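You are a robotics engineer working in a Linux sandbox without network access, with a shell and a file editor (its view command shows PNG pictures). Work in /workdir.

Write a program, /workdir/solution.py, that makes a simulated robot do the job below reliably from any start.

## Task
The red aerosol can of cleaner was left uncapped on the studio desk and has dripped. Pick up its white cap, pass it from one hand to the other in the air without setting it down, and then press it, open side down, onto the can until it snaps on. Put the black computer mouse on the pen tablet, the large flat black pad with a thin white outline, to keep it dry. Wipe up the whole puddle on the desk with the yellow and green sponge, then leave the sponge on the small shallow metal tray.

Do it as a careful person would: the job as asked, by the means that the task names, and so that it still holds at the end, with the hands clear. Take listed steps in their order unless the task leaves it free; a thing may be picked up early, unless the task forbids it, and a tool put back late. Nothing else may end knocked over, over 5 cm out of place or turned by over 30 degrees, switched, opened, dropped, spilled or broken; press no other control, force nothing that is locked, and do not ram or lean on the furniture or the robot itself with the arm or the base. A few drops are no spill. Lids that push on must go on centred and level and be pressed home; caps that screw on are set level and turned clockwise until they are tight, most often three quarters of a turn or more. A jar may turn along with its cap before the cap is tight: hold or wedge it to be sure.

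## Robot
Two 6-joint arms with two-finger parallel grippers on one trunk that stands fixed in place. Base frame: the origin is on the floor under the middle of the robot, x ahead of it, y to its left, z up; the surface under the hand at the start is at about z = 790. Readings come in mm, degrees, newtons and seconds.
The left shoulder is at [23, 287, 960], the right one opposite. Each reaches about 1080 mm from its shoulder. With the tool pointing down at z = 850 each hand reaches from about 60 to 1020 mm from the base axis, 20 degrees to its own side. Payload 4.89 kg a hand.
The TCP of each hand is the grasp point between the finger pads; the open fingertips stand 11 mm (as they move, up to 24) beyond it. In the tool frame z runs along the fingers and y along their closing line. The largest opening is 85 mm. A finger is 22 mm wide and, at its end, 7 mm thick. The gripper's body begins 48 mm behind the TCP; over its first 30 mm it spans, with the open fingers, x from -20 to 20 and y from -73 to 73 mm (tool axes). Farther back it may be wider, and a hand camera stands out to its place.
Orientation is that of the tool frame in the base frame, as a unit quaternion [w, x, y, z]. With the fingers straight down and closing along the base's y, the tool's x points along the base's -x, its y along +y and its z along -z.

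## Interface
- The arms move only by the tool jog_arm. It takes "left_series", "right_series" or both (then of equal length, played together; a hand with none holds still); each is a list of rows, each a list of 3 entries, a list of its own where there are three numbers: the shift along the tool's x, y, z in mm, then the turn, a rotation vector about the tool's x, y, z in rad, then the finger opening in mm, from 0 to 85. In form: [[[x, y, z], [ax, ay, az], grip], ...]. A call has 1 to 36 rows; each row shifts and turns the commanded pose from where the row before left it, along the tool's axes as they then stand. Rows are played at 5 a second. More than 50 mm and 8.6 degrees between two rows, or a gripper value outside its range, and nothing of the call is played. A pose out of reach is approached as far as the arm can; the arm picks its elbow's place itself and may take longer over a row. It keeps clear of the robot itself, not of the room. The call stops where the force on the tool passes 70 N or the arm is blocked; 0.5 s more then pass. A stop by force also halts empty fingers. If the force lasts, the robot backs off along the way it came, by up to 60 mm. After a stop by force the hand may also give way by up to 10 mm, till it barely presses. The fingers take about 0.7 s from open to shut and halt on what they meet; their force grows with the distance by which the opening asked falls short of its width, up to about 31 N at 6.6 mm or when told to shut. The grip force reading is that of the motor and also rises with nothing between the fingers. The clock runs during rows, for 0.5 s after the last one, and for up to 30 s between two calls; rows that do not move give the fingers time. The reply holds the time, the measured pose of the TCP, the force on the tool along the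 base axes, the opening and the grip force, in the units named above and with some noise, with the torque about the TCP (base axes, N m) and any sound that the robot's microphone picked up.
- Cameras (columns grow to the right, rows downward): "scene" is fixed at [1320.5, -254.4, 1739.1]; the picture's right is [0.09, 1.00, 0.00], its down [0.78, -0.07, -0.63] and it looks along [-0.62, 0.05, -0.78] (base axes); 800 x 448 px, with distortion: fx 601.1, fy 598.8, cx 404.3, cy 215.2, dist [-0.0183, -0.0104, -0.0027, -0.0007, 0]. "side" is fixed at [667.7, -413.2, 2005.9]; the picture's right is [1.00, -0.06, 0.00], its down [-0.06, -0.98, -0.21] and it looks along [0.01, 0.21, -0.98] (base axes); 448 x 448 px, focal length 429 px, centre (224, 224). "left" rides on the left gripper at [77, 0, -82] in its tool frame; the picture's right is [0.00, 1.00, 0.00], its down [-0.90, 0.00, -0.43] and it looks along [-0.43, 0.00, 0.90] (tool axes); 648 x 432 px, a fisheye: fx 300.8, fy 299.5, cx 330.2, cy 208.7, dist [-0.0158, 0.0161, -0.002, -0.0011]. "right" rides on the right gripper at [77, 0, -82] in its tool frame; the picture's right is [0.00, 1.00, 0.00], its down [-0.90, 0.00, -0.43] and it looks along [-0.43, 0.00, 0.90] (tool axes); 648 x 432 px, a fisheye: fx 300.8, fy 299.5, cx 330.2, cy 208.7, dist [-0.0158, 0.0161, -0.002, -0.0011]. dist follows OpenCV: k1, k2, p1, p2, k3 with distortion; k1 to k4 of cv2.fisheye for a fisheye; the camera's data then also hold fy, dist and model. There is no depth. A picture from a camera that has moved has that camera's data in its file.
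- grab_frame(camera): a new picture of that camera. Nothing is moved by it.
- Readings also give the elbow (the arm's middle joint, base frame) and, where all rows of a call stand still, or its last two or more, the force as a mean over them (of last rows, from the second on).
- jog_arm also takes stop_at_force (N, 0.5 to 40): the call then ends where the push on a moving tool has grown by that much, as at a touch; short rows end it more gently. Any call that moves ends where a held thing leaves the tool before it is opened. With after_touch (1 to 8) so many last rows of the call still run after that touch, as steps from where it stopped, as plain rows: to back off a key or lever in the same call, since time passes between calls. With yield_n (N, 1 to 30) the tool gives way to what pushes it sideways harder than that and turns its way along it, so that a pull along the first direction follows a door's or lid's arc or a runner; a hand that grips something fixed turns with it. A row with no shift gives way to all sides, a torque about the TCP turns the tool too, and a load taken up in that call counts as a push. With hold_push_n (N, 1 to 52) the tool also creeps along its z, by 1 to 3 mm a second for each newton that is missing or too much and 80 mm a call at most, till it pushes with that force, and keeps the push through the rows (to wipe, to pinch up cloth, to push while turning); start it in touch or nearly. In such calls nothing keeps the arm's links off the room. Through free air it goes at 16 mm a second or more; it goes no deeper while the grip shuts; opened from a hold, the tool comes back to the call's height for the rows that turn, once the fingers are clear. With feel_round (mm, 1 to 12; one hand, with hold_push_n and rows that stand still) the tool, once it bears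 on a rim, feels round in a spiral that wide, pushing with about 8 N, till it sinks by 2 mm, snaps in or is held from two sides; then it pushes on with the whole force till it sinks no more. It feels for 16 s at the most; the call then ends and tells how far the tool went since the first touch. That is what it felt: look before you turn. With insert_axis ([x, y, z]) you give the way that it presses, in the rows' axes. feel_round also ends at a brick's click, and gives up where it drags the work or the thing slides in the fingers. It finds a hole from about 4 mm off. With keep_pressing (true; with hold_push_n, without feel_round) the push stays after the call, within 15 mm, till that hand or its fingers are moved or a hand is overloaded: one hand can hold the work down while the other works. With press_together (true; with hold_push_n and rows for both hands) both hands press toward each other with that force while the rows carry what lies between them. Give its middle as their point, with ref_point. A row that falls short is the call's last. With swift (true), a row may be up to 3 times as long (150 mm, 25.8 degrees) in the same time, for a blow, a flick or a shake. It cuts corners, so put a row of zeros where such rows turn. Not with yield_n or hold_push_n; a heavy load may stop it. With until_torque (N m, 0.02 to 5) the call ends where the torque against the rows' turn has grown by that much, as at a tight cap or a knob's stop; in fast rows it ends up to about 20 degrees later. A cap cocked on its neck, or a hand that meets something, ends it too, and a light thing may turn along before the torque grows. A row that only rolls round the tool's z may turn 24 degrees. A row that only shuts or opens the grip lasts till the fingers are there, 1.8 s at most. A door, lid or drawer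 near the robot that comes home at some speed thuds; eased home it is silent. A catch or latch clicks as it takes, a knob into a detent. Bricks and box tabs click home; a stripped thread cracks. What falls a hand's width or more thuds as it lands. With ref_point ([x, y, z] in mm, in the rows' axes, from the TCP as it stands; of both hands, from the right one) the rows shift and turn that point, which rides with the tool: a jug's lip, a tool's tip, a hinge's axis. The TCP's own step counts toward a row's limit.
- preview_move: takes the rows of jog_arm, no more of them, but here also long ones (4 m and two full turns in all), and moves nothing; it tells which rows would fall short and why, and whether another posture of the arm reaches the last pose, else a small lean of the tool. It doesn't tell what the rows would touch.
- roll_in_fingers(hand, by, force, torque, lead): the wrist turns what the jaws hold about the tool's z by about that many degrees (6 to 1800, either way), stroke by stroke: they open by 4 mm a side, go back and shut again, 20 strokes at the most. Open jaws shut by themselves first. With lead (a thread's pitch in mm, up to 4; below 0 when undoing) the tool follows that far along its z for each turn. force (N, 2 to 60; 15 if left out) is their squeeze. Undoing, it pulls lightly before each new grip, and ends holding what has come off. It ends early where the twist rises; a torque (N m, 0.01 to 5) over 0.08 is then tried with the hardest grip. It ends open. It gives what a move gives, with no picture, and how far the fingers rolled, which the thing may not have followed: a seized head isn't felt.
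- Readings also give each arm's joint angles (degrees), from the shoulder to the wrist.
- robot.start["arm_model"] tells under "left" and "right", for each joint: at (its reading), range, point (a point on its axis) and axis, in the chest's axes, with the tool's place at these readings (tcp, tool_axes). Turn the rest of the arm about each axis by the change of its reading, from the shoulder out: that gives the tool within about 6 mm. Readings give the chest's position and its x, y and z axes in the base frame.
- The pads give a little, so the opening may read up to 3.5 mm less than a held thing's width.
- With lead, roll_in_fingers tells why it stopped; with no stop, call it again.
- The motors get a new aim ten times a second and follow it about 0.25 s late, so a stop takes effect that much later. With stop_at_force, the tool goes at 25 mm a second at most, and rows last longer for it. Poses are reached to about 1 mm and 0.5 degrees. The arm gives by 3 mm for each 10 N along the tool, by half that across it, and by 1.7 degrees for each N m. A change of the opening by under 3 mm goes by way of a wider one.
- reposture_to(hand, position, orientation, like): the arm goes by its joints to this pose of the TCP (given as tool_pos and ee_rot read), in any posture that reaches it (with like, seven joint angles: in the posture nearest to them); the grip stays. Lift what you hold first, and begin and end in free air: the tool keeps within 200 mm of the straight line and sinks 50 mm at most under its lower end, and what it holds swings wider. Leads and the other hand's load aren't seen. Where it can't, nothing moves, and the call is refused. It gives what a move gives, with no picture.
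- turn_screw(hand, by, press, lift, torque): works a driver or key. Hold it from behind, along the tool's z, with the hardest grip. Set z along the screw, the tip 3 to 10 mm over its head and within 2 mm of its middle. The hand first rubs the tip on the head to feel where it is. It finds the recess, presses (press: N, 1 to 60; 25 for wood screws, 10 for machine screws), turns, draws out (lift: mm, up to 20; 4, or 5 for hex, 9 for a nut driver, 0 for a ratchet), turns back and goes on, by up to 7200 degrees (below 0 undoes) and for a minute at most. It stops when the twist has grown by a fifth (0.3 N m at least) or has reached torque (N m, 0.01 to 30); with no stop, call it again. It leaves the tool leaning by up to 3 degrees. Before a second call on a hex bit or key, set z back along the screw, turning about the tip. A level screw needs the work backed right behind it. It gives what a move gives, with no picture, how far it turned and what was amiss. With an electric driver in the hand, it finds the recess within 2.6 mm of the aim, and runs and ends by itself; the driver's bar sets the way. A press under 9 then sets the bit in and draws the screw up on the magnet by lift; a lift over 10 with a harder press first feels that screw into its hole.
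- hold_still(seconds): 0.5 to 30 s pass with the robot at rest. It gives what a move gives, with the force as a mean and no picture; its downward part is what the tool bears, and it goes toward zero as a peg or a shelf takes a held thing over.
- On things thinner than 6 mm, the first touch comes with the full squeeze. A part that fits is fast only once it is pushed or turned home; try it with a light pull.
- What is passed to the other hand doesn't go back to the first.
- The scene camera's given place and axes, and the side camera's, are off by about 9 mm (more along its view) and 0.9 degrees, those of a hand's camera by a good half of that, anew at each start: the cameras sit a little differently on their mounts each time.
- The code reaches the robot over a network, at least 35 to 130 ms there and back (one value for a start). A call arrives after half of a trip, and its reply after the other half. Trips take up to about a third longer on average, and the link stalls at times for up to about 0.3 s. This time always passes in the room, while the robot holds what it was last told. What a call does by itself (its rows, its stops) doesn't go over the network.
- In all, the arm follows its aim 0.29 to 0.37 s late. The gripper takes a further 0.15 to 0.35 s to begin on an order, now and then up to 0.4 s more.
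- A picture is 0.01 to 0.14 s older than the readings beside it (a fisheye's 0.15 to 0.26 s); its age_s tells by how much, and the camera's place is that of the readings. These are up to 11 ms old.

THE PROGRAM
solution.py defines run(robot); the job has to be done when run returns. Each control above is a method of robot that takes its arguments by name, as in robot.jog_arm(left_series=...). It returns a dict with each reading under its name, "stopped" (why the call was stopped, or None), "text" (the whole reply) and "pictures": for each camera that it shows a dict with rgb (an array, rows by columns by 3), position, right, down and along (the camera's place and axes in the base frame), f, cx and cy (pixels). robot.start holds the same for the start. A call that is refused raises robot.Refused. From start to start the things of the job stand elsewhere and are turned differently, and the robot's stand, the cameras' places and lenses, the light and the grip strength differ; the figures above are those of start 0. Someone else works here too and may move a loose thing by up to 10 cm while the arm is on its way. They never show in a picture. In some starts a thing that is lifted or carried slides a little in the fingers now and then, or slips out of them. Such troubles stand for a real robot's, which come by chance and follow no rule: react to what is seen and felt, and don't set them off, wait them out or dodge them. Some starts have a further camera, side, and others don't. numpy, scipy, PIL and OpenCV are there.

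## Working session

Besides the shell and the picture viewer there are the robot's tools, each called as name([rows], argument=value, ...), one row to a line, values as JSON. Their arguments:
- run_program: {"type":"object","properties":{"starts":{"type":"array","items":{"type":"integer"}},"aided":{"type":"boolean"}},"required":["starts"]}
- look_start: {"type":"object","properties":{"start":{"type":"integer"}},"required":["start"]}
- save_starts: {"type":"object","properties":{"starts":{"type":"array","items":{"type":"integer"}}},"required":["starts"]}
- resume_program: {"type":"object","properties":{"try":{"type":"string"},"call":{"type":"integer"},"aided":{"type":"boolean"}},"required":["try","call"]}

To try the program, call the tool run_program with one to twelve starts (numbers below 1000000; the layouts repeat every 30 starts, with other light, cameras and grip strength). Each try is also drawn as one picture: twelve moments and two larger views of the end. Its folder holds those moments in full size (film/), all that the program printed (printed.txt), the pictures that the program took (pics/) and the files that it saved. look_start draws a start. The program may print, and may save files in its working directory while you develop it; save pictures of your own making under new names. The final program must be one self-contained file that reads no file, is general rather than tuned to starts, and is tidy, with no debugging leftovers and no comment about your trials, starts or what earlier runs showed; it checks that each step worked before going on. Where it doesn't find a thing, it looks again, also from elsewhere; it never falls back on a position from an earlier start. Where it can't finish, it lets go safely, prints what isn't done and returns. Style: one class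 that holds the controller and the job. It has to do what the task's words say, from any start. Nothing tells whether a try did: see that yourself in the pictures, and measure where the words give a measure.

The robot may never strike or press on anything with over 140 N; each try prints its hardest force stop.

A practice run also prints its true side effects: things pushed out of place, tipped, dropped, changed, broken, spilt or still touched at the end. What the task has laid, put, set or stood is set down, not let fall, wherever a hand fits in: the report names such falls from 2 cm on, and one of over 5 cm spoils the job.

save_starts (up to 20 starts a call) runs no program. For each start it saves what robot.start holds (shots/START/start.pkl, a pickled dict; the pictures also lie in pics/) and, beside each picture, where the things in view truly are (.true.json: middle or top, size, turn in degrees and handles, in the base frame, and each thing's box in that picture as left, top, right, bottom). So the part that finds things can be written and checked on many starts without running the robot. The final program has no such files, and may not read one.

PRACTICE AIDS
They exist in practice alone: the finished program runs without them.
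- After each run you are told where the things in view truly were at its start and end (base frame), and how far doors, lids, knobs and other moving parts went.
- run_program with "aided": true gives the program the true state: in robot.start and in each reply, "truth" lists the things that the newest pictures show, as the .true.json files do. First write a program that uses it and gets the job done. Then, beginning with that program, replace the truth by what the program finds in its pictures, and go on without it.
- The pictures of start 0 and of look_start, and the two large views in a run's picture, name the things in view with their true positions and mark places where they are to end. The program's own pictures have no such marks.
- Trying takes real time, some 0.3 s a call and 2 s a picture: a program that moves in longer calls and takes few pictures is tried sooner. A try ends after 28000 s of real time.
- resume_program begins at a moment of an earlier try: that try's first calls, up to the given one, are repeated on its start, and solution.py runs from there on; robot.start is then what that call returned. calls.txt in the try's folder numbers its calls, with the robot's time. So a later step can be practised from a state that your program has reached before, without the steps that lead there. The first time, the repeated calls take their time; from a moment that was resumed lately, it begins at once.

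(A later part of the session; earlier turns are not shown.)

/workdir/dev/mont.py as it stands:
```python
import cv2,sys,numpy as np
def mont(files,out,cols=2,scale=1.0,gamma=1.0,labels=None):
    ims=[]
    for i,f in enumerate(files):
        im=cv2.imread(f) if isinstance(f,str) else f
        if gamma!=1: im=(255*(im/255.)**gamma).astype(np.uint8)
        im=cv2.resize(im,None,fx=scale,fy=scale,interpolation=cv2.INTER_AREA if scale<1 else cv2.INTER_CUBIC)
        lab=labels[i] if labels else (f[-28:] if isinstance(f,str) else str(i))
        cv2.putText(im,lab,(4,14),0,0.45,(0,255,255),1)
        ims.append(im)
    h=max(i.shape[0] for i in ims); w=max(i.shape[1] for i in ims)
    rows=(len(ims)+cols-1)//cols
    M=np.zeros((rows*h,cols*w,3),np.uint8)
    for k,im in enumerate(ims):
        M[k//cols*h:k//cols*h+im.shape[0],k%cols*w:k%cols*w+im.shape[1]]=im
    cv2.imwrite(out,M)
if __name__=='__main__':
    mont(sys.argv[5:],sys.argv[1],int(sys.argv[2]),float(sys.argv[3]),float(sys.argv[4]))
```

```bash
cd /workdir; cat dev/p_job.py
```

```text
    # Looking for things

    def survey(self):
        """Looks over the desk with both hands, calibrates their cameras and finds everything."""
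        views = [self.look(hand) for hand in SIDE]
        for hand in SURVEY:
            for pose in SURVEY[hand]:
                self.move(hand, pose)
                views.append(self.look(hand))
        self.calibrate(views)
        self.note(views)
        if len(self.place) < len(SIZE) or self.puddle is None or self.keys is None:
            self.note(views + [view for hand in SIDE for view in self.sweep(hand, 1)])

    def note(self, views):
        """Finds in the views whatever is not known yet."""
        for name in ('can', 'tablet', 'tray', 'cap', 'mouse', 'sponge'):
            place = None if name in self.place else self.find(name, views)
            if place is not None:
                self.place[name] = place
                self.say(f'the {name} is at {place[:2].round()}')
        if self.keys is None and 'can' in self.place:
            self.keys = self.find_keys(views)
        if self.puddle is None:
            self.wet = self.find_puddle(views)
            if len(self.wet):
                self.puddle, self.front = self.wet, self.wet[:, 0].min()

    def sweep(self, hand, variant):
        """Pictures of a hand's half of the desk; each variant takes them from elsewhere."""
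        self.park(self.other(hand))
        views = []
        for pose in SURVEY[hand]:
            pose = np.add(pose, ((0, 0, 0, 0, 0, 0), (40, -70 * SIDE[hand], 0, -0.5 * pose[3], 15, 0))[variant])
            if self.room(hand, pose) > 10:
                self.travel(hand, pose)
                views.append(self.look(hand))
        return views

    def review(self):
        """Looks whether someone has moved any of the things."""
        views = []
        for hand in SIDE:
            self.park(self.other(hand))
            self.travel(hand, SURVEY[hand][1])
            views.append(self.look(hand))
        for name in list(self.place):
            self.has_moved(name, views)

    def view_of(self, hand, point, distance=280, aside=0, direction=(0, 0, -1)):
        self.travel(hand, self.view_pose(hand, point, distance, aside, direction))
        return self.look(hand)

    def update(self, name, views):
        """Looks for a thing round its last place; gives whether the views show it."""
        x, y = self.place[name][:2]
        place = self.find(name, views, (x - 135, x + 135, y - 135, y + 135))
        if place is None:
            return False
        if name in ('mouse', 'sponge', 'tray', 'tablet'):
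            place[3] = self.place[name][3] + self.wrap(place[3] - self.place[name][3], 180)
        if np.linalg.norm(place[:2] - (x, y)) > 15:
            self.say(f'the {name} is now at {place[:2].round()}')
        self.place[name] = place
        return True

    def has_moved(self, name, views):
        """Whether the views show a thing well away from its last place, which is kept otherwise."""
        before = self.place[name]
        self.update(name, views)
        if np.linalg.norm(self.place[name][:2] - before[:2]) < 20:
            self.place[name] = before
        return self.place[name] is not before

    def locate(self, name, hand=None):
        """Finds a thing anew: from above its last place, from the side, then all over the desk."""
        if name in self.place:
            hand = hand or ('left' if self.place[name][1] > 0 else 'right')
            self.park(self.other(hand))
            views = []
            for distance, aside in ((330 if name in ('can', 'tablet') else 260, 0), (340, 70)):
                views.append(self.view_of(hand, self.place[name], distance, aside))
                if self.update(name, views):
                    return
        for variant in (0, 1):
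            views = [view for hand in SIDE if not self.load[hand] for view in self.sweep(hand, variant)]
            place = self.find(name, views) if views else None
            if place is not None:
                self.place[name] = place
                return
        raise RuntimeError(f'the {name} is nowhere to be seen')

    # Picking up and setting down

    def drag(self, name):
        """Draws a thing that cannot be gripped where it lies into the open."""
        self.locate(name)
        hand, start, end = self.choose_drag(name)
        if not hand:
            return
        self.park(self.other(hand))
        self.grip[hand] = 20.0 if name == 'sponge' else 8.0
        self.travel(hand, self.raised(start, 50))
        if not self.feel(hand, self.raised(start, -9), 2, 3):
            raise RuntimeError(f'the fingertips did not meet the {name}')
        end[2] = self.pose(hand)[2]
        self.follow(hand, end, 5)
        self.place[name][:2] = self.pose(hand)[:2]
        self.move(hand, self.raised(end, 50), 15)
        self.say(f'the {name} is drawn into the open')

    def approach(self, hand, name, style):
        """Brings the open fingers down round a thing, looking on the way; gives whether it stayed in place."""
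        self.park(self.other(hand))
        self.grip[hand] = 85.0
        expected = self.place[name].copy()
        self.travel(hand, self.backed(self.grasps(name, expected, style), 100))
        for stage, tolerance in ((45, 12), (0, 6)):
            if not self.update(name, [self.look(hand)]):
                self.move(hand, self.backed(self.grasps(name, expected, style), 100))
                self.locate(name, hand)
                return False
            grasp = self.grasps(name, self.place[name], style)
            shift = np.linalg.norm(self.place[name][:2] - expected[:2])
            if shift > tolerance or self.grasp_room(hand, name, grasp) < 1:
                self.move(hand, self.backed(self.grasps(name, expected, style), 100))
                return False
            expected = self.place[name].copy()
            self.grip[hand] = float(OPEN[name])
            if stage:
                self.move(hand, self.backed(grasp, stage), 20)
            elif self.feel(hand, grasp, 4):
                if self.pose(hand)[2] > grasp[2] + 8:
                    raise RuntimeError(f'the {hand} hand met something on its way down to the {name}')
                self.move(hand, self.raised(self.pose(hand), 5), 5)
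        return True

    def pick(self, name, targets=()):
        """Picks a thing up with the hand that suits its targets; gives that hand."""
        if name not in self.place:
            self.locate(name)
        for margin in (9 if name == 'sponge' else 1, 1, 1, 0, 0):
            hand, style = self.choose_cap_grasp() if name == 'cap' else self.choose_grasp(name, targets, margin)
            if not hand:
                self.drag(name)
            elif self.approach(hand, name, style):
                grasp = self.pose(hand)
                self.close_on(hand, name, self.place[name])
                self.load[hand]['pitch'] = style[1]
                self.move(hand, self.raised(grasp, HOVER if name == 'mouse' else 45), 12)
                return hand
        raise RuntimeError(f'the {name} is not where it can be gripped')

    def put(self, hand, target):
        """Sets a hand's load down on a target, or else on a free place for the other hand."""
        name = self.load[hand]['name']
        poses, rooms, faults = self.put_options(hand, name, target, [self.load[hand]['pitch']])
        faults = faults + abs(poses[..., 3] - self.pose(hand)[3]) / 30
        pose = self.pick_best(poses, rooms, faults, f'to set the {name} down')
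        pose[2] = self.support(pose[:2]) + self.load[hand]['height']
        if name == 'sponge':
            self.travel(hand, self.raised(pose, 40))
        elif not self.carry(hand, pose):
            self.say(f'the {name} has shifted in the fingers or touched something')
        elif self.has_moved(target, [self.look(hand)]):
            return
        self.set_down(hand)

    def set_down(self, hand):
        """Lowers a hand's load until it touches, and lets go."""
        name, pose = self.load[hand]['name'], self.pose(hand)
        level = self.support(pose[:2])
        pose[2] = DESK + self.load[hand]['height'] - (6 if name == 'mouse' else 14)
        if self.state[hand + '_force'][2] < 2 and not self.feel(hand, pose, 2, 3):
            self.say(f'the {name} was not felt to touch down')
        pose = self.pose(hand)
        self.release(hand)
        self.place[name] = np.r_[pose[:2], level, pose[3], 0, 0]
        self.laid.add(name)
        self.say(f'the {name} is set down at {pose[:2].round()}')
        self.withdraw(hand, name, pose)

    def withdraw(self, hand, name, pose):
        """Lifts the open hand off a thing and looks where that lies."""
        for _ in range(4):
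            self.move(hand, [self.backed(pose, 40), self.backed(pose, 100)], 15)
            view = self.look(hand)
            if name != 'sponge' or not self.sponge_in_hand(hand, view):
                break
            self.say('the sponge clings to a finger')
            self.laid.discard(name)
            self.move(hand, self.raised(pose, 8), 15)
            self.jog(hand, [[[0, shift, 0], [0, 0, 0], 85] for shift in (8, -16, 16, -16, 8)])
        if not self.update(name, [view]):
            self.locate(name, hand)

    def sponge_in_hand(self, hand, view):
        """Whether a view shows the sponge between the fingers."""
        pose = self.pose(hand)
        points = self.grid((-20, 0, -12, 13), 8, 2).reshape(-1, 3) @ self.axes(pose).T + pose[:3]
        column, row = self.project(view, points).astype(int).T
        tint = view['tint'][row, column]
        return np.mean(self.colour('green', tint) | self.colour('yellow', tint)) > 0.3

    def rests_on(self, name, target):
        """Whether a thing lies well within the tablet or squarely on the tray."""
        if name not in self.place or target not in self.place:
            return False
        place = self.place[name]
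        if target == 'tray':
            return (np.all(abs(self.within(target, place)) < (14, 11))
                    and abs(self.wrap(place[3] - self.place[target][3], 180)) < 20)
        return np.all(abs(self.within(target, self.placed(self.solid(name), place))) < (205, 92))

    def check_on(self, name, target):
        """Looks from two sides whether a thing lies on its target, which it may hide."""
        hand = 'left' if self.place[name][1] > -100 else 'right'
        self.park(self.other(hand))
        views = [self.view_of(hand, self.place[name], 300, aside) for aside in (0, 80)]
        if not self.update(name, views):
            self.locate(name)
            return False
        if target == 'tablet':
            if not self.update(target, views):
                self.locate(target)
            return self.rests_on(name, target)
        _, place, _ = self.fit_solid(name, views, self.place[name], [0, 1, 2, 3])
        if place[2] > DESK + 7 and self.rests_on(name, target):
            return True
        self.update(target, views)
        return False

    def bring(self, name, target):
        """Brings a thing onto a target, by way of the desk and the other hand if one cannot reach both."""
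        for _ in range(5):
            hand = self.holder(name)
            if name in self.laid and self.rests_on(name, target) and self.check_on(name, target):
                return
            if target not in self.place:
                self.locate(target)
            hand = hand or self.pick(name, [target])
            rooms = self.put_options(hand, name, target, [self.load[hand]['pitch']])[1]
            if target == 'tray' and rooms[:len(self.goals(target))].max() > 10:
                if not self.update(target, [self.view_of(hand, self.place[target], 245)]):
                    self.locate(target, hand)
            self.put(hand, target)
        raise RuntimeError(f'the {name} does not lie on the {target}')

    # The cap

    def cap_pose(self, hand, foot, turn=0):
        """The level hand that holds the upright cap from the side with the cap's foot at this point."""
        yaw = self.bearing(hand, np.asarray(foot)) + turn
        return self.backed(np.r_[foot[:2], foot[2] + 21, yaw, 83, 0], 6)

    def choose_cap_grasp(self):
        """The hand and the style of grasp for the cap; the other hand has to reach the can."""
        styles = np.array(list(itertools.product(range(-180, 181, 10), (0, 10, 20))), float)
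        options = []
        for hand in [self.other(self.giver)] if self.passed else SIDE:
            poses = self.grasps('cap', self.place['cap'], styles)
            rooms = self.grasp_room(hand, 'cap', poses)
            rooms = rooms if self.passed else np.minimum(rooms, self.press_turn(self.other(hand))[1])
            merit = np.where(rooms >= LEAST_ROOM, np.minimum(rooms, COMFORT), -np.inf) + 10 * (hand == 'left')
            merit -= 0.5 * styles[:, 1] + abs(poses[:, 3] + 65 * SIDE[hand]) / 15
            options.append((merit.max(), hand, styles[merit.argmax()]))
        merit, hand, style = max(options, key=lambda option: option[0])
        return (hand, style) if np.isfinite(merit) else (None, None)

    def examine_cap(self):
        """Finds the fallen cap and looks from three sides how it lies."""
        self.tilt = 0
        self.locate('cap')
        place = self.place['cap']
        hand = 'left' if place[1] > -100 else 'right'
        self.park(self.other(hand))
        views = []
        for turn in np.radians(self.bearing(hand, place) + np.array([-70, 0, 70])):
            views.append(self.view_of(hand, place, 280, 0, (0.7 * np.cos(turn), 0.7 * np.sin(turn), -0.7)))
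        if not (self.update('cap', views) and self.find_posture(views)):
            raise RuntimeError('it is not plain how the cap lies')
        self.say('the cap ' + {0: 'stands upright', 90: 'lies on its side', 180: 'stands open side up'}[self.tilt])

    def tip_cap(self):
        """Turns the fallen cap a step toward standing open side down."""
        hand, style, end = self.choose_tip([self.other(self.giver)] if self.passed else SIDE)
        if not hand:
            self.drag('cap')
        elif self.approach(hand, 'cap', style):
            grasp, axis = self.pose(hand), self.cap_axis(self.place['cap'])
            self.close_on(hand, 'cap', self.place['cap'])
            self.move(hand, self.raised(grasp, 45), 12)
            self.travel(hand, self.raised(end, 40))
            self.tilt, self.laid_toward = 0, (self.axes(end) @ self.axes(grasp).T @ axis)[:2]
            self.set_down(hand)

    def right_cap(self):
        """Stands the cap open side down again after a fall."""
        for _ in range(6):
            self.examine_cap()
            if not self.tilt:
                self.fallen = False
                return
            self.tip_cap()
        raise RuntimeError('the cap does not stand open side down')

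    def press_turn(self, hand):
        """The best direction from which a hand presses the cap on, and the room that it has there."""
        foot = self.place['can'][:3] + (0, 0, CAP_SEAT)
        turns = np.arange(-40, 41, 10)
        rooms = self.room(hand, [self.cap_pose(hand, foot, turn) for turn in turns], 57, ('can', 'cap'), alone=True)
        best = np.argmax(np.minimum(rooms, COMFORT) - abs(turns) / 5)
        return turns[best], rooms[best]

    def pass_cap(self, giver):
        """Passes the cap in the air: the giver holds it from above, the other hand takes it from the side."""
        taker, now = self.other(giver), self.pose(giver)
        feet = np.array([(now[0] + dx, now[1] + dy, DESK + dz) for dx in range(-30, 121, 30)
                         for dy in range(-90, 91, 30) for dz in (215, 235, 255)])
        taking = np.array([self.cap_pose(taker, foot) for foot in feet])
        giving = np.c_[feet + (0, 0, CAP_GRIP), taking[:, 3] - 90 * SIDE[giver], np.tile(now[4:], (len(feet), 1))]
        rooms = np.minimum(self.room(giver, [giving, self.backed(giving, 70)], 75, alone=True),
                           self.room(taker, [taking, self.backed(taking, 100)], 85, alone=True)).min(0)
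        faults = np.linalg.norm(feet[:, :2] - now[:2] - (20, 0), axis=1) / 10 + (feet[:, 2] - DESK - 215) / 8
        give = self.pick_best(giving, rooms, faults, 'to pass the cap')
        take = self.cap_pose(taker, give[:3] - (0, 0, CAP_GRIP))
        self.grip[taker] = 85.0
        if np.linalg.norm(self.pose(taker)[:3] - give[:3]) < 260:
            self.park(taker)
        self.travel(giver, give)
        self.travel(taker, self.backed(take, 130))
        place = np.r_[give[:3] - (0, 0, CAP_GRIP), 0, 0, 0]
        seen = self.cap_in_hand(giver, [self.look(hand) for hand in SIDE])
        if np.linalg.norm(seen[:3] - place[:3]) > 7:
            place, take = seen, self.cap_pose(taker, seen)
        self.move(taker, self.backed(take, 60))
        if self.feel(taker, take, 6):
            self.move(taker, self.backed(take, 100))
            raise RuntimeError('the second hand met something before the cap')
        self.close_on(taker, 'cap', place)
        self.load[giver], self.passed = None, True
        self.fingers(giver, 72)
        self.move(giver, self.backed(give, 75), 25)
        self.fingers(taker, 0)
        self.say(f'the cap is passed from the {giver} hand to the {taker}')

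    def watch_can(self, hand, yaw):
        """Brings a hand to where it sees the can's top across the direction of the other hand."""
        top = self.place['can'][:3] + (0, 0, 190)
        turn, pitch, distance = np.array(list(itertools.product(range(-30, 31, 10), (10, 20, 30), (240, 280)))).T
        poses = np.stack(np.broadcast_arrays(*top, yaw - 90 * SIDE[hand] + turn, pitch, 0), -1)
        poses[:, :3] = top - (self.axes(poses) @ (-0.36, 0, 0.93)) * distance[:, None] - self.axes(poses) @ CAMERA
        faults = abs(turn) / 5 + abs(pitch - 30) / 3 + distance / 20
        self.grip[hand] = 85.0
        self.travel(hand, self.pick_best(poses, self.room(hand, poses), faults, 'to watch the can from'))

    def cap_in_hand(self, hand, views):
        """Where the cap that a hand holds really is; it may have slid down in the fingers."""
        pose = self.pose(hand)
        foot, axis = (self.axes(pose) @ self.load[hand][key] for key in ('foot', 'axis'))
        place = np.r_[pose[:3] + foot, 0, np.degrees(np.arcsin(-axis[1])), np.degrees(np.arctan2(axis[0], axis[2]))]
        fits = [self.fit_solid('cap', views, self.raised(place, -slide), [0, 1, 2, 4, 5]) for slide in (0, 10)]
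        quality, seen, _ = max(fits, key=lambda fit: fit[0])
        return seen if quality > 0.3 else place

    def held_over(self, hand, foot, yaw):
        """The pose that holds the cap upright with its foot at a point."""
        axis = self.load[hand]['axis']
        pose = np.array([0, 0, 0, yaw, np.clip(np.degrees(np.arctan2(-axis[0], -axis[2])), -30, 89), 0])
        pose[:3] = foot - self.axes(pose) @ self.load[hand]['foot']
        return pose

    def centre_cap(self, hand):
        """Brings the cap level over the can's axis, going by both hands' views of the two; gives the hand's yaw."""
        watcher = self.other(hand)
        for _ in range(6):
            can = self.place['can']
            yaw = self.bearing(hand, can) + self.press_turn(hand)[0]
            above = self.held_over(hand, can[:3] + (0, 0, 212), yaw)
            if np.linalg.norm(self.pose(hand)[:2] - above[:2]) > 25:
                self.watch_can(watcher, yaw)
                if not self.update('can', [self.look(watcher)]):
                    self.locate('can', watcher)
                if np.linalg.norm(self.place['can'][:2] - can[:2]) > 25:
                    continue
                self.travel(hand, self.raised(above, 15))
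            self.move(hand, above, 12)
            views = [self.look(watcher), self.look(hand)]
            cap = self.cap_in_hand(hand, views)
            self.remember_load(hand, cap)
            if not self.update('can', views[:1]):
                self.locate('can', watcher)
                self.watch_can(watcher, yaw)
                continue
            self.place['can'] = self.fit_solid('can', views, self.place['can'], [0, 1])[1]
            if np.linalg.norm(cap[:2] - self.place['can'][:2]) < 5 and abs(cap[4:]).max() < 6:
                return yaw
        raise RuntimeError('the cap is not centred and level over the can')

    def bears_can(self, hand, weight):
        """Whether the can adds to the weight in the hand when the cap is lifted a little; it is set down again."""
        pose = self.pose(hand)
        self.follow(hand, self.raised(pose, 6), 1.5)
        return self.weigh(hand) > weight + 1.5 and self.feel(hand, self.raised(pose, -5), 6, 1)

    def press_cap(self, hand):
        """Presses the cap down onto the can until it is heard to snap on or felt to hold."""
        yaw = self.centre_cap(hand)
        seat = self.held_over(hand, self.place['can'][:3] + (0, 0, CAP_SEAT), yaw)
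        self.move(hand, self.raised(seat, 42), 10)
        weight, self.heard = self.weigh(hand), ''
        self.feel(hand, self.raised(seat, 5), 12, 4)
        if self.pose(hand)[2] < seat[2] + 10:
            for force in (20, 30, 8):
                if force < 10 or 'snap' not in self.heard:
                    self.feel(hand, np.r_[self.pose(hand)[:2], seat[2] - 14, seat[3:]], force, 1.5)
            if 'snap' in self.heard or self.bears_can(hand, weight):
                self.say('the cap has snapped on')
                return
        self.move(hand, self.raised(seat, 48), 12)
        self.watch_can(self.other(hand), yaw + self.random.uniform(-30, 30))
        raise RuntimeError('the cap did not snap on')

    def cap_sits(self, views):
        """Whether the views show the cap seated on the can."""
        place = self.raised(self.place['can'], CAP_SEAT)
        quality, seen, colours = self.fit_solid('cap', views, place, [2, 4, 5])
        return quality > 0.3 and self.looks_like('cap', colours) and abs(seen[2] - place[2]) < 6

    def cap_on_can(self):
        """Looks from two sides whether the cap sits on the can."""
        self.locate('can', self.giver)
        views = []
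        for turn in (-40, 20):
            self.watch_can(self.giver, self.bearing(self.other(self.giver), self.place['can']) + turn)
            views.append(self.look(self.giver))
        return self.cap_sits(views)

    def lift_off_can(self, hand):
        """Takes the cap that has slipped onto the can up again, to press it on properly."""
        place = self.raised(self.place['can'], CAP_SEAT)
        take = self.cap_pose(hand, place, self.press_turn(hand)[0])
        self.grip[hand] = 85.0
        self.travel(hand, self.backed(take, 100))
        if self.feel(hand, take, 3):
            self.move(hand, self.backed(take, 100))
            raise RuntimeError(f'the {hand} hand met something before the cap')
        self.close_on(hand, 'cap', place)
        self.fallen = False

    def cap_can(self):
        """Picks the cap up, passes it to the other hand and presses it onto the can."""
        if self.passed and not self.holder('cap') and self.cap_on_can():
            if self.capped:
                return
            self.lift_off_can(self.other(self.giver))
        if 'can' not in self.place:
            self.locate('can')
        if self.fallen:
            if self.holder('cap'):
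                self.let_go(self.holder('cap'))
            self.right_cap()
        if not self.holder('cap'):
            hand = self.pick('cap')
            self.spare = self.spare or [self.pose(hand)[:2]]
            self.giver = self.giver if self.passed else hand
        taker = self.other(self.giver)
        if self.load[self.giver]:
            self.pass_cap(self.giver)
        self.press_cap(taker)
        self.release(taker)
        self.capped = True
        self.move(taker, self.backed(self.pose(taker), 90), 20)
        if not self.cap_sits([self.look(self.giver)]):
            raise RuntimeError('the cap is not seen on the can')

    # The puddle

    def inspect(self, hand):
        """The points that may still be wet; each further look is aimed at what was hidden so far."""
        views, aim = [], self.puddle.mean(0)
        for _ in range(4):
            views.append(self.view_of(hand, aim, 300))
            wet, hidden = self.find_residue(views, 105 if len(self.wipe_yaws) < 4 else 0)
            if len(hidden) < 10:
                return wet
            aim = hidden[np.linalg.norm(hidden - self.puddle.mean(0), axis=1).argmax()]
        return np.r_[wet, hidden]

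    def wipe(self):
        """Wipes with the sponge over what is wet, and checks that the camera shows no wet spot any more."""
        if self.puddle is None:
            self.note([view for hand in SIDE for variant in (0, 1) for view in self.sweep(hand, variant)])
        if self.puddle is None:
            raise RuntimeError('the puddle is nowhere to be seen')
        targets = ['puddle'] + ['tray'] * ('tray' in self.place)
        hand = self.holder('sponge') or self.pick('sponge', targets)
        self.wet, self.smear = np.r_[self.wet, self.smear], self.smear[:0]
        lanes = self.strokes(hand, self.wipe_yaws[-1] if self.wipe_yaws else None)
        start = lanes[0][0]
        self.travel(hand, self.raised(start, 50))
        if not self.feel(hand, self.raised(start, -15), 2.5, 4):
            raise RuntimeError('the sponge did not touch the desk')
        for lane in lanes:
            lane[:, 2] = self.pose(hand)[2]
            if self.follow(hand, lane, 7, hold_push_n=6):
                raise RuntimeError('the sponge met something')
        self.move(hand, self.raised(self.pose(hand), 50), 15)
        self.wipe_yaws.append(start[3])
        self.wet = self.inspect(hand)
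        if len(self.wet):
            raise RuntimeError(f'the desk is not yet seen to be dry at {self.wet.mean(0).round()}')
        self.spare.append(self.puddle.mean(0))

    # The job

    def say(self, text):
        print(f'{self.state["time"]:6.1f} s: {text}')

    def back_off(self):
        """Lifts both hands clear after a step went wrong."""
        for hand in SIDE:
            pose = self.pose(hand)
            if pose[2] < DESK + 100:
                self.follow(hand, self.backed(pose, 70), 15)

    def attempt(self, step, tries=1):
        """Tries a step until it works; gives whether it did. No trouble may end the job with a thing in the hand."""
        for _ in range(tries):
            try:
                self.back_off()
                step()
                return True
            except Exception as trouble:
                self.say(str(trouble))
        return False

    def let_go(self, hand):
        """Sets what a hand still holds down on the freest place."""
        name, pose = self.load[hand]['name'], self.pose(hand)
        places = [np.r_[spot, DESK, self.bearing(hand, spot)] for spot in self.spare + [pose[:2]]]
        place = max(places, key=lambda place: self.clearance(name, place))
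        self.attempt(lambda: self.travel(hand, self.raised(np.r_[place, 0, 0], self.load[hand]['height'] + 50)))
        if self.load[hand]:
            self.set_down(hand)

    def run(self):
        if not self.attempt(self.survey, 3):
            print('Nothing is done: the desk could not be surveyed.')
            return
        steps = (('press the cap onto the can', self.cap_can),
                 ('put the mouse on the tablet', lambda: self.bring('mouse', 'tablet')),
                 ('wipe up the puddle', self.wipe),
                 ('put the sponge on the tray', lambda: self.bring('sponge', 'tray')))
        undone = []
        for label, step in steps:
            if self.attempt(step, 12):
                self.say(f'done: {label}')
            else:
                undone.append(label)
            for hand in SIDE:
                if self.load[hand] and step != self.wipe:
                    self.attempt(lambda: self.let_go(hand), 2)
            if step not in (self.wipe, steps[-1][1]):
                self.attempt(self.review)
        for hand in SIDE:
            self.attempt(lambda: self.park(hand), 2)
        print('Not done: ' + ', '.join(undone) if undone else 'The job is done.')


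def run(robot):
    DeskJob(robot).run()
```

```bash
cd /workdir; cat dev/t_seq.py; ls runs/039_start139 runs/039_start139/pics | head -100; cat runs/039_start139/out.txt; cat runs/039_start138/out.txt
```

```text
import sys,glob,json,re,os; sys.path.insert(0,'/workdir/dev')
import numpy as np, cv2, built
from mont import mont
class R: start=None
j=built.DeskJob(R)
def view(f):
    c=json.load(open(f[:-4]+'.json')); hand=f[:-4].split('_')[-1]
    return dict(c,hand=hand,position=np.array(c['position']),axes=np.array([c[k] for k in('right','down','along')]),bgr=cv2.imread(f))
def top(v,area):
    g=j.grid(area,790.,1.25); p=j.project(v,g).astype(np.float32)
    im=cv2.remap(v['bgr'],p,None,cv2.INTER_CUBIC).astype(np.float32)
    m=np.median(im.reshape(-1,3),0); im=np.clip((im+8)/(m+8),0,3)
    return np.clip(110*im**1.3,0,255).astype(np.uint8)
ims=[];labs=[]
run=sys.argv[1]; t0,t1=map(float,sys.argv[2:4])
d=f'/workdir/runs/{run}/'
pics=sorted([f for f in glob.glob(d+'pics/*.png') if not os.path.basename(f).startswith('000')],key=lambda f:int(os.path.basename(f).split('_')[0]))
ts=[float(l.split()[1]) for l in open(d+'calls.txt') if 'grab_frame' in l]
txt=open(d+'printed.txt').read()
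cap=[float(x) for x in re.search(r'cap is at \[(.*?)\]',txt).group(1).split()]
area=(cap[0]-120,cap[0]+160,cap[1]-220,cap[1]+260)
for f,t in zip(pics,ts):
    if t0<t<t1: ims.append(top(view(f),area)); labs.append(run[-3:]+f' t={t:.0f} '+f[-9:-4])
mont(ims,'/workdir/dev/m1.png',3,1.0,1.0,labs)
runs/039_start139:
calls.txt
film
film.png
log.pkl
out.txt
pics
printed.txt
snaps.pkl
solution.py

runs/039_start139/pics:
000_left.json
000_left.png
000_right.json
000_right.png
000_scene.json
000_scene.png
000_side.json
000_side.png
001_left.json
001_left.png
002_right.json
002_right.png
004_right.json
004_right.png
007_right.json
007_right.png
009_right.json
009_right.png
012_left.json
012_left.png
014_left.json
014_left.png
017_left.json
017_left.png
021_left.json
021_left.png
024_left.json
024_left.png
033_left.json
033_left.png
034_right.json
034_right.png
045_left.json
045_left.png
048_left.json
048_left.png
049_right.json
049_right.png
060_left.json
060_left.png
064_left.json
064_left.png
068_right.json
068_right.png
072_right.json
072_right.png
074_right.json
074_right.png
086_right.json
086_right.png
089_right.json
089_right.png
092_right.json
092_right.png
103_right.json
103_right.png
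108_right.json
108_right.png
111_right.json
111_right.png
113_right.json
113_right.png
118_left.json
118_left.png
123_right.json
123_right.png
126_right.json
126_right.png
129_right.json
129_right.png
159_right.json
159_right.png
162_right.json
162_right.png
171_right.json
171_right.png
173_right.json
173_right.png
175_right.json
175_right.png
  21.1 c14 [8]   find can [ 665.5 -114.2  790.     0.     0.     0. ] 
  21.1 c14 [8] the can is at [ 666. -114.]
  21.1 c14 [8]   find tablet [ 750.1 -440.2  790.    92.9    0.     0. ] 
  21.1 c14 [8] the tablet is at [ 750. -440.]
  21.1 c14 [8]   find tray [ 551.2 -410.5  790.   157.     0.     0. ] 
  21.1 c14 [8] the tray is at [ 551. -411.]
  21.1 c14 [8]   find cap [ 580.6 -130.2  790.     0.     0.     0. ] 
  21.1 c14 [8] the cap is at [ 581. -130.]
  21.1 c14 [8]   find mouse [524.1 173.  790.  116.2   0.    0. ] 
  21.1 c14 [8] the mouse is at [524. 173.]
  21.1 c14 [8]   find sponge [721.    9.7 790.   89.8   0.    0. ] 
  21.1 c14 [8] the sponge is at [721.  10.]
  44.2 c17 [9]   find cap [ 581.4 -130.1  790.     0.     0.     0. ] 
  46.4 c19 [10]   find cap [ 581.8 -130.3  790.     0.     0.     0. ] 
  52.6 c21 [10]   grip left [ 581.7 -130.3  830.8  -20.2   20.     0.2] 56.8 34.0
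  77.1 c29 [12]   grip right [ 606.4 -131.7 1046.7   27.9   82.7    0.1] 56.6 34.1
  82.0 c32 [12] the cap is passed from the left hand to the right
  86.5 c34 [13]   find can [ 666.4 -113.2  790.     0.     0.     0. ] 
  89.8 c38 [15]   find can [ 665.1 -111.8  790.     0.     0.     0. ] 
 100.8 c42 [15]   right [ 659.9 -117.   973.1   26.7   82.     0.1] F[0.2, 0.7, 0.5] stopped in row 15 (right hand): the force on the tool change snap
 102.1 c43 [15]   right [ 659.3 -117.   973.    26.7   82.1   -0.1] F[0.4, 1.4, -0.4] stopped in row 4 (right hand): the force on the tool changed 
 102.1 c43 [15] the cap has snapped on
 106.2 c46 [16] done: press the cap onto the can
 126.2 c52 [18]   find can [ 665.7 -115.4  790.     0.     0.     0. ] 
 126.2 c52 [18]   find tablet [ 750.4 -440.6  790.    92.8    0.     0. ] 
 126.2 c52 [18]   find tray [ 551.7 -410.8  790.   157.2    0.     0. ] 
 126.2 c52 [18]   find mouse [524.6 173.  790.  116.7   0.    0. ] 
 126.2 c52 [18]   find sponge [721.2   9.5 790.   89.7   0.    0. ] 
 138.2 c55 [19]   find mouse [522.7 172.9 790.  115.9   0.    0. ] 
 140.6 c57 [20]   find mouse [522.5 172.7 790.  115.8   0.    0. ] 
 146.3 c59 [20]   grip right [521.5 173.4 805.3 115.9   0.2  -0. ] 74.0 33.6
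 147.6 c60 [20]    m [523.2 172.7 813.  115.9   0.2  -0. ] open 74.0 w 74.0 gf 33.6 F [-0.1, 0.6, -1.4] rows 3 {} smear 0
 153.1 c61 [20]    m [540.8 152.1 828.1 112.7   0.1  -0.1] open 74.0 w 74.0 gf 33.4 F [-0.3, 0.0, -1.2] rows 3 {} smear 0
 159.8 c63 [20] the mouse slipped out of the right hand
 164.7 c66 [21]   find mouse [561.6 -16.7 790.   74.1   0.    0. ] 
 164.7 c66 [21] the mouse is now at [562. -17.]
 170.8 c69 [22]   find mouse [561.5 -16.9 790.   73.1   0.    0. ] 
 173.2 c71 [23]   find mouse [561.6 -16.7 790.   73.4   0.    0. ] 
 179.3 c73 [23]   grip right [562.8 -14.3 805.5  72.8   0.2   0. ] 73.9 33.7
 180.6 c74 [23]    m [561.8 -14.4 812.6  72.8   0.1  -0.5] open 73.9 w 73.9 gf 33.3 F [-0.5, 0.6, -1.0] rows 3 {} smear 884
 187.8 c75 [23]    m [547.6 -88.5 829.3  48.8   0.1  -0.3] open 73.9 w 73.9 gf 33.3 F [-0.4, -0.2, -0.7] rows 6 {} smear 1144
 190.1 c76 [23]    m [ 577.1 -204.   822.3   44.7    0.3   -0.5] open 73.9 w 73.9 gf 33.8 F [-0.6, 0.4, -1.5] rows 8 {} smear 884
 203.5 c78 [23]    m [ 749.  -440.   826.5   30.1   -0.2    0.3] open 73.9 w 73.9 gf 33.5 F [0.4, -0.5, -1.3] rows 46 {'stop_at_force': 2} smear 884
 203.5 c79 [24]   find tablet [ 750.1 -440.6  790.    93.     0.     0. ] 
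 206.4 c80 [24]   right [ 749.3 -439.1  813.5   30.1   -0.1    0.3] F[0.8, -0.1, 0.9] stopped in row 9 (right hand): the force on the tool changed 
 206.4 c80 [24]    m [ 749.3 -439.1  813.5   30.1   -0.1    0.3] open 73.9 w 73.9 gf 34.2 F [0.8, -0.1, 0.9] rows 15 {'stop_at_force': 2} smear 884
 208.1 c81 [24] the mouse is set down at [ 749. -439.]
 211.2 c83 [25]   find mouse [ 746.4 -440.3  798.    29.8    0.     0. ] 
 218.3 c88 [27]   find mouse [ 747.1 -440.   798.    29.7    0.     0. ] 
 218.3 c88 [27]   find tablet [ 750.  -439.4  790.    92.9    0.     0. ] 
 218.3 c88 [27] done: put the mouse on the tablet
 236.9 c96 [29]   find can [ 665.6 -114.6  790.     0.     0.     0. ] 
 236.9 c96 [29]   find tablet [ 750.3 -440.6  790.    92.9    0.     0. ] 
 236.9 c96 [29]   find tray [ 551.5 -410.8  790.   157.1    0.     0. ] 
 236.9 c96 [29]   find sponge [720.9   9.7 790.   90.    0.    0. ] 
 236.9 c96 [29]   find mouse [ 746.6 -441.3  798.    29.4    0.     0. ] 
 248.8 c99 [30]   find sponge [719.9   9.  790.  -90.2   0.    0. ] 
 251.2 c101 [31]   find sponge [720.    8.5 790.  -90.    0.    0. ] 
 257.8 c103 [31]   grip right [721.3   9.7 828.2 -90.1  20.1   0.3] 39.2 7.2
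 282.6 c106 [31]   right [ 532.8 -192.1  834.3  -30.1   19.9   -0. ] F[0.0, -0.1, 1.6] stopped in row 18 (right hand): the force on the tool change 
 379.4 c125 [32] done: wipe up the puddle
 390.4 c128 [33]   find tray [ 551.2 -410.7  790.   156.8    0.     0. ] 
 397.9 c130 [33]   right [ 550.3 -410.4  843.9  -22.9   20.2   -0.1] F[-0.2, -0.1, 1.6] stopped in row 22 (right hand): the force on the tool change 
 404.6 c134 [33] the sponge is set down at [ 550. -410.]
 407.7 c136 [34]   find sponge [ 550.2 -411.2  804.   -20.9    0.     0. ] 
 414.8 c140 [36]   find sponge [ 550.7 -411.2  804.   -20.4    0.     0. ] 
 414.8 c140 [36] done: put the sponge on the tray
 419.9 c142 [36] real 1654 {'left': array([ 0.1,  4.6, -1. ,  0.4, -0.1, -0.7]), 'right': array([ 3.2, -1.6, -7. ,  0.1, -0.2,  0. ])}
  20.7 c14 [8]   find can [667.9 -99.5 790.    0.    0.    0. ] 
  20.7 c14 [8] the can is at [ 668. -100.]
  20.7 c14 [8]   find tablet [ 749.5 -390.7  790.    93.     0.     0. ] 
  20.7 c14 [8] the tablet is at [ 750. -391.]
  20.7 c14 [8]   find tray [ 500.  -186.7  790.   105.4    0.     0. ] 
  20.7 c14 [8] the tray is at [ 500. -187.]
  20.7 c14 [8]   find cap [579.8 -80.9 790.    0.    0.    0. ] 
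  20.7 c14 [8] the cap is at [580. -81.]
  20.7 c14 [8]   find mouse [656.3 263.4 790.   61.2   0.    0. ] 
  20.7 c14 [8] the mouse is at [656. 263.]
  20.7 c14 [8]   find sponge [706.2  36.2 790.  -55.5   0.    0. ] 
  20.7 c14 [8] the sponge is at [706.  36.]
  42.8 c17 [9]   find cap [580.6 -80.9 790.    0.    0.    0. ] 
  45.0 c19 [10]   find cap [580.8 -81.2 790.    0.    0.    0. ] 
  51.1 c21 [10]   grip left [581.  -81.6 830.6 -39.9  19.9  -0.2] 56.9 22.6
  75.6 c30 [12]   grip right [ 574.5  -85.1 1028.2   33.4   82.8   -0.2] 56.7 22.8
  80.5 c33 [12] the cap is passed from the left hand to the right
  85.9 c35 [13]   find can [667.7 -99.1 790.    0.    0.    0. ] 
  89.4 c39 [15]   find can [667.  -97.6 790.    0.    0.    0. ] 
 100.5 c43 [15]   right [ 662.3 -102.2  976.8   28.    82.4   -0.2] F[1.2, -0.2, 2.1] stopped in row 17 (right hand): the force on the tool change snap
 102.0 c44 [15]   right [ 662.5 -102.2  976.8   27.9   82.2   -0.1] F[0.1, -0.5, 0.5] stopped in row 5 (right hand): the force on the tool changed 
 102.0 c44 [15] the cap has snapped on
 106.2 c47 [16] done: press the cap onto the can
 128.3 c55 [18]   find can [667.8 -99.1 790.    0.    0.    0. ] 
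 128.3 c55 [18]   find tablet [ 749.5 -390.3  790.    93.     0.     0. ] 
 128.3 c55 [18]   find tray [ 500.1 -186.5  790.   105.4    0.     0. ] 
 128.3 c55 [18]   find mouse [656.5 263.7 790.   61.5   0.    0. ] 
 128.3 c55 [18]   find sponge [706.2  36.7 790.  -55.2   0.    0. ] 
 138.2 c57 [19]   find mouse [655.2 262.  790.   61.1   0.    0. ] 
 140.5 c59 [20]   find mouse [567.3 259.1 790.   62.8   0.    0. ] 
 140.5 c59 [20] the mouse is now at [567. 259.]
 144.7 c62 [21]   find mouse [567.7 257.8 790.   62.4   0.    0. ] 
 147.0 c64 [22]   find mouse [567.6 257.9 790.   62.6   0.    0. ] 
 152.3 c66 [22]   grip right [567.1 257.8 805.5  62.7  -0.1  -0.2] 73.7 22.3
 153.6 c67 [22]    m [567.6 257.1 813.6  62.7  -0.1  -0.2] open 73.7 w 73.7 gf 22.1 F [-1.0, 0.0, 0.0] rows 3 {} smear 0
 160.1 c68 [22]    m [561.3 211.7 823.5  54.1  -0.5  -0.1] open 73.7 w 73.7 gf 22.9 F [-0.6, 0.3, -1.5] rows 4 {} smear 0
 163.8 c69 [22]    m [543.8 -31.8 833.1  25.5   0.7   0.3] open 56.7 w 73.7 gf 20.0 F [-0.8, 1.8, 8.4] rows 15 {} smear 624
 164.9 c70 [22]    m [545.9 -32.  833.7  25.5   0.1   0.1] open 56.3 w 73.7 gf 19.1 F [-4.0, 0.8, 14.0] rows 2 {} smear 624
 164.9 c70 [22] the mouse has shifted in the fingers or touched something
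 167.3 c71 [22] the mouse is set down at [546. -32.]
 171.5 c74 [23]   find mouse [572.5 -18.1 790.   47.8   0.    0. ] 
 171.5 c74 [23] the mouse is now at [573. -18.]
 174.9 c76 [24]   find mouse [570.5 -17.2 790.   42.1   0.    0. ] 
 177.2 c78 [25]   find mouse [570.1 -17.  790.   41.7   0.    0. ] 
 183.3 c80 [25]   grip right [569.8 -17.4 806.5  41.8  -0.    0.3] 74.1 23.0
 184.6 c81 [25]    m [569.1 -16.9 817.   41.9   0.   -0.3] open 74.1 w 74.1 gf 22.7 F [0.1, 0.1, -0.5] rows 3 {} smear 624
 192.1 c82 [25]    m [554.1 -45.7 831.5  16.    0.2  -0.1] open 74.1 w 74.1 gf 22.4 F [0.2, 0.7, -1.3] rows 7 {} smear 884
 193.4 c83 [25]    m [549.  -70.1 821.5   6.1  -0.1  -0.3] open 74.1 w 74.1 gf 22.1 F [-1.1, 0.2, -0.7] rows 3 {} smear 624
 210.7 c85 [25]    m [ 750.  -388.9  828.    30.1   -0.1    0. ] open 73.3 w 74.1 gf 21.7 F [-0.3, 0.3, -1.9] rows 61 {'stop_at_force': 2} smear 624
 210.7 c86 [26]   find tablet [ 749.8 -391.8  790.    93.2    0.     0. ] 
 213.7 c87 [26]   right [ 749.7 -389.5  814.4   30.1   -0.1    0. ] F[0.6, -0.3, 0.4] stopped in row 9 (right hand): the force on the tool changed 
 213.7 c87 [26]    m [ 749.7 -389.5  814.4   30.1   -0.1    0. ] open 73.3 w 74.1 gf 22.1 F [0.6, -0.3, 0.4] rows 15 {'stop_at_force': 2} smear 624
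 215.4 c88 [26] the mouse is set down at [ 750. -390.]
 218.5 c90 [27]   find mouse [ 750.6 -388.6  798.    27.3    0.     0. ] 
 224.3 c94 [29]   find mouse [ 751.3 -388.9  798.    27.     0.     0. ] 
 224.3 c94 [29]   find tablet [ 749.2 -390.5  790.    92.9    0.     0. ] 
 224.3 c94 [29] done: put the mouse on the tablet
 241.8 c101 [31]   find can [668.1 -99.1 790.    0.    0.    0. ] 
 241.8 c101 [31]   find tablet [ 749.8 -390.5  790.    93.     0.     0. ] 
 241.8 c101 [31]   find tray [ 500.6 -186.6  790.   105.2    0.     0. ] 
 241.8 c101 [31]   find sponge [706.4  36.6 790.  -55.3   0.    0. ] 
 241.8 c101 [31]   find mouse [ 751.4 -389.4  798.    25.9    0.     0. ] 
 252.1 c104 [32]   find sponge [706.8  35.9 790.  -55.3   0.    0. ] 
 254.4 c106 [33]   find sponge [706.9  35.5 790.  -55.4   0.    0. ] 
 260.7 c108 [33]   grip left [709.1  34.4 825.2 -55.3   0.6  -0.1] 40.2 7.7
 285.4 c111 [33]   left [ 555.8 -106.2  830.9  -15.2    0.    -0.3] F[0.0, 0.9, 2.0] stopped in row 19 (left hand): the force on the tool changed 
 370.9 c126 [34] done: wipe up the puddle
 379.0 c128 [35]   find tray [ 500.7 -186.3  790.   105.3    0.     0. ] 
 387.1 c130 [35]   left [ 501.2 -186.3  841.5  -74.6    0.     0. ] F[-0.7, 0.3, 1.7] stopped in row 22 (left hand): the force on the tool changed 
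 394.1 c134 [35] the sponge is set down at [ 501. -186.]
 397.0 c136 [36]   find sponge [ 500.8 -183.5  804.   -75.2    0.     0. ] 
 409.9 c141 [38]   find sponge [ 500.5 -183.9  804.   -75.2    0.     0. ] 
 409.9 c141 [38] done: put the sponge on the tray
 414.8 c142 [38] real 1607 {'left': array([ 0.6,  3.9,  0.7,  0.1,  0.4, -0.1]), 'right': array([ 0.8,  1.1,  5. ,  0.2,  0. , -0.2])}
```

```bash
cd /workdir; cat dev/t_dry.py dev/t_after.py; cat dev/p_move.py
```

```text
# top views of the desk before and after wiping, from the pictures of self-contained runs
import sys,glob,json,re,os; sys.path.insert(0,'/workdir/dev')
import numpy as np, cv2, built
from mont import mont
class R: start=None
j=built.DeskJob(R)
def view(f):
    c=json.load(open(f[:-4]+'.json')); hand=f[:-4].split('_')[-1]
    v=dict(c,hand=hand,position=np.array(c['position']),axes=np.array([c[k] for k in('right','down','along')]),bgr=cv2.imread(f))
    return v
def top(v,area):
    g=j.grid(area,790.,1.25); p=j.project(v,g).astype(np.float32)
    im=cv2.remap(v['bgr'],p,None,cv2.INTER_CUBIC).astype(np.float32)
    m=np.median(im.reshape(-1,3),0); im=np.clip((im+8)/(m+8),0,3)
    return np.clip(110*im**1.3,0,255).astype(np.uint8)
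ims=[];labs=[]
for run in sys.argv[1:]:
    d=f'/workdir/runs/{run}/'
    pics=sorted([f for f in glob.glob(d+'pics/*.png') if not os.path.basename(f).startswith('000')],key=lambda f:int(os.path.basename(f).split('_')[0]))
    ts=[float(l.split()[1]) for l in open(d+'calls.txt') if 'grab_frame' in l]
    txt=open(d+'printed.txt').read()
    m=re.search(r'([\d.]+) s: done: wipe',txt) or re.search(r'([\d.]+) s: the desk is not',txt)
    if not m: continue
    t=float(m.group(1)); k=max(i for i,x in enumerate(ts) if x<t+0.3)
    cap=[float(x) for x in re.search(r'cap is at \[(.*?)\]',txt).group(1).split()]
    area=(cap[0]-90,cap[0]+140,cap[1]+10,cap[1]+370)
    for i,l in((4,'before'),(k,'after')):
        ims.append(top(view(pics[i]),area)); labs.append(run[-3:]+' '+l)
mont(ims,'/workdir/dev/m1.png',4,1.0,1.0,labs)
# top view of the puddle in the review after the mouse step
import sys,glob,json,re,os; sys.path.insert(0,'/workdir/dev')
import numpy as np, cv2, built
from mont import mont
class R: start=None
j=built.DeskJob(R)
def view(f):
    c=json.load(open(f[:-4]+'.json')); hand=f[:-4].split('_')[-1]
    return dict(c,hand=hand,position=np.array(c['position']),axes=np.array([c[k] for k in('right','down','along')]),bgr=cv2.imread(f))
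def top(v,area):
    g=j.grid(area,790.,1.25); p=j.project(v,g).astype(np.float32)
    im=cv2.remap(v['bgr'],p,None,cv2.INTER_CUBIC).astype(np.float32)
    m=np.median(im.reshape(-1,3),0); im=np.clip((im+8)/(m+8),0,3)
    return np.clip(110*im**1.3,0,255).astype(np.uint8)
ims=[];labs=[]
for run in sys.argv[1:]:
    d=f'/workdir/runs/{run}/'
    if not os.path.exists(d+'pics'): d=f'/workdir/dev/keep/{run[-3:]}/'
    pics=sorted([f for f in glob.glob(d+'pics/*.png') if not os.path.basename(f).startswith('000')],key=lambda f:int(os.path.basename(f).split('_')[0]))
    if not pics: continue
    ts=[float(l.split()[1]) for l in open(d+'calls.txt') if 'grab_frame' in l]
    txt=open(d+'printed.txt').read()
    m=re.search(r'([\d.]+) s: done: put the mouse',txt)
    if not m: continue
    t=float(m.group(1)); k=min(i for i,x in enumerate(ts) if x>t+0.5)
    cap=[float(x) for x in re.search(r'cap is at \[(.*?)\]',txt).group(1).split()]
    area=(cap[0]-90,cap[0]+110,cap[1]-20,cap[1]+320)
    ims.append(top(view(pics[k]),area)); labs.append(run[-3:])
mont(ims,'/workdir/dev/m1.png',4,1.0,1.0,labs)

    # Moving

    def jog(self, hand, rows, **options):
        """Plays rows; gives why they were stopped, or None. Raises if the hand has lost its load."""
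        for first in range(0, len(rows), 36):
            self.state = self.robot.jog_arm(**{hand + '_series': rows[first:first + 36]}, **options)
            self.heard += str(self.state.get('heard') or '')
            stopped = self.state['stopped']
            if self.load[hand] and (self.is_empty(hand) or 'left the tool' in (stopped or '')):
                name, pose = self.load[hand]['name'], self.pose(hand)
                self.release(hand)
                if name == 'cap':
                    self.fallen, self.laid_toward = True, np.zeros(2)
                self.place[name] = np.r_[pose[:2], self.support(pose[:2]), pose[3], 0, 0]
                raise RuntimeError(f'the {name} slipped out of the {hand} hand')
            if stopped:
                return stopped
        return None

    def is_empty(self, hand):
        opening, force = self.state[hand + '_opening'], self.state[hand + '_gripper_force']
        return opening < 10 or (opening < self.grip[hand] + 1 and force < 2)

    def follow(self, hand, path, speed=None, **options):
        """Moves along a path of poses with a soft start and end, at most at speed mm a row."""
        speed = speed or (28 if self.load[hand] else 45)
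        path = np.vstack([self.pose(hand), path])
        steps = np.diff(path, axis=0)
        effort = np.maximum(np.linalg.norm(steps[:, :3], axis=1) / speed, abs(steps[:, 3:]).sum(1) / 8)
        total = np.r_[0, np.cumsum(effort + 1e-6)]
        u = np.linspace(0, 1, int(1.5 * total[-1]) + 2)
        u = u if options else u * u * (3 - 2 * u)
        poses = np.stack([np.interp(u * total[-1], total, column) for column in path.T], 1)
        axes = self.axes(poses)
        rows = [[(a.T @ shift).tolist(), Rotation.from_matrix(a.T @ b).as_rotvec().tolist(), self.grip[hand]]
                for a, b, shift in zip(axes, axes[1:], np.diff(poses[:, :3], axis=0))]
        return self.jog(hand, rows + [[[0, 0, 0], [0, 0, 0], self.grip[hand]]], **options)

    def move(self, hand, path, speed=None):
        """Moves through free air and checks that the hand got there."""
        goal = np.reshape(path, (-1, 6))[-1]
        stopped = self.follow(hand, path, speed)
        miss = self.pose(hand) - goal
        if not stopped and (np.linalg.norm(miss[:3]) > 2.5 or abs(miss[3:]).max() > 1.5):
            stopped = self.follow(hand, goal, speed) if np.linalg.norm(miss[:3]) < 30 else None
            miss = self.pose(hand) - goal
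        if stopped or np.linalg.norm(miss[:3]) > 8 or abs(miss[3:]).max() > 5:
            raise RuntimeError(f'the {hand} hand did not get to {np.round(goal)}: {stopped or "it fell short"}')

    def travel(self, hand, goal):
        self.move(hand, self.route(hand, np.asarray(goal, float))[1:])

    def carry(self, hand, goal):
        """Carries a load low, and by touch near other things; gives whether it got there as it was gripped.

        The puddle is crossed in one go. Unless the grip is the same afterward, the way beyond counts as smeared.
        """
        path, width = self.low_route(hand, goal), self.load[hand]['width']
        things, puddle = self.rises(hand, path)
        near, wet = things > 7, puddle == OVER_PUDDLE
        for stretch in np.split(np.arange(len(path)), 1 + np.flatnonzero(np.diff(np.where(wet, 2, near)))):
            smear = self.smear
            if wet[stretch[0]]:
                self.smear = np.r_[smear, self.footprint(hand, path[stretch[len(stretch) // 2:]])]
            if not near[stretch].any():
                self.move(hand, path[stretch])
            elif self.feel(hand, path[stretch], 2, 10):
                return False
            if abs(self.state[hand + '_opening'] - width) > 1.5 or self.state[hand + '_force'][2] > 2:
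                return False
            self.smear = smear
        return True

    def footprint(self, hand, path):
        """Points (x, y) that a hand's load covers along a path."""
        points = path[:, None, :3] + self.load[hand]['points'][::7] @ np.swapaxes(self.axes(path), -1, -2)
        return points.reshape(-1, 3)[:, :2]

    def feel(self, hand, goal, force, speed=6):
        """Moves gently toward a pose; gives whether the hand met something on the way."""
        return self.follow(hand, goal, speed, stop_at_force=force) is not None

    def weigh(self, hand):
        """The weight that a hand bears."""
        self.state = self.robot.hold_still(seconds=1)
        return -self.state[hand + '_mean force'][2]

    def fingers(self, hand, opening):
        self.grip[hand] = float(opening)
        self.jog(hand, [[[0, 0, 0], [0, 0, 0], self.grip[hand]]] * 3)

    def close_on(self, hand, name, place):
        """Shuts the fingers on a thing at a place and checks that they hold it."""
        self.fingers(hand, SHUT[name])
        opening = self.state[hand + '_opening']
        if not HELD[name][0] < opening < HELD[name][1] or self.state[hand + '_gripper_force'] < 3:
            self.fingers(hand, OPEN[name])
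            raise RuntimeError(f'the {hand} hand missed the {name}: it closed to {opening} mm')
        pose = self.pose(hand)
        self.load[hand] = dict(name=name, width=opening, height=pose[2] - place[2])
        self.remember_load(hand, place)
        self.place.pop(name, None)
        self.laid.discard(name)

    def remember_load(self, hand, place):
        """Notes how the thing at this place sits in the hand: its surface, foot and upward axis in the tool frame."""
        pose, load = self.pose(hand), self.load[hand]
        points, (foot, top) = ((self.placed(p, place) - pose[:3]) @ self.axes(pose)
                               for p in (self.solid(load['name']), [(0, 0, 0), (0, 0, 1)]))
        load.update(points=points, foot=foot, axis=top - foot)

    def release(self, hand):
        name = self.load[hand]['name']
        self.load[hand] = None
        for opening in (46, 56, 66, 80) if name == 'sponge' else (85,):
            self.fingers(hand, opening)

    def park(self, hand):
        if np.linalg.norm(self.pose(hand)[:3] - PARK[hand][:3]) > 20:
            self.travel(hand, PARK[hand])

    def holder(self, name):
        return next((hand for hand in SIDE if self.load[hand] and self.load[hand]['name'] == name), None)
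```

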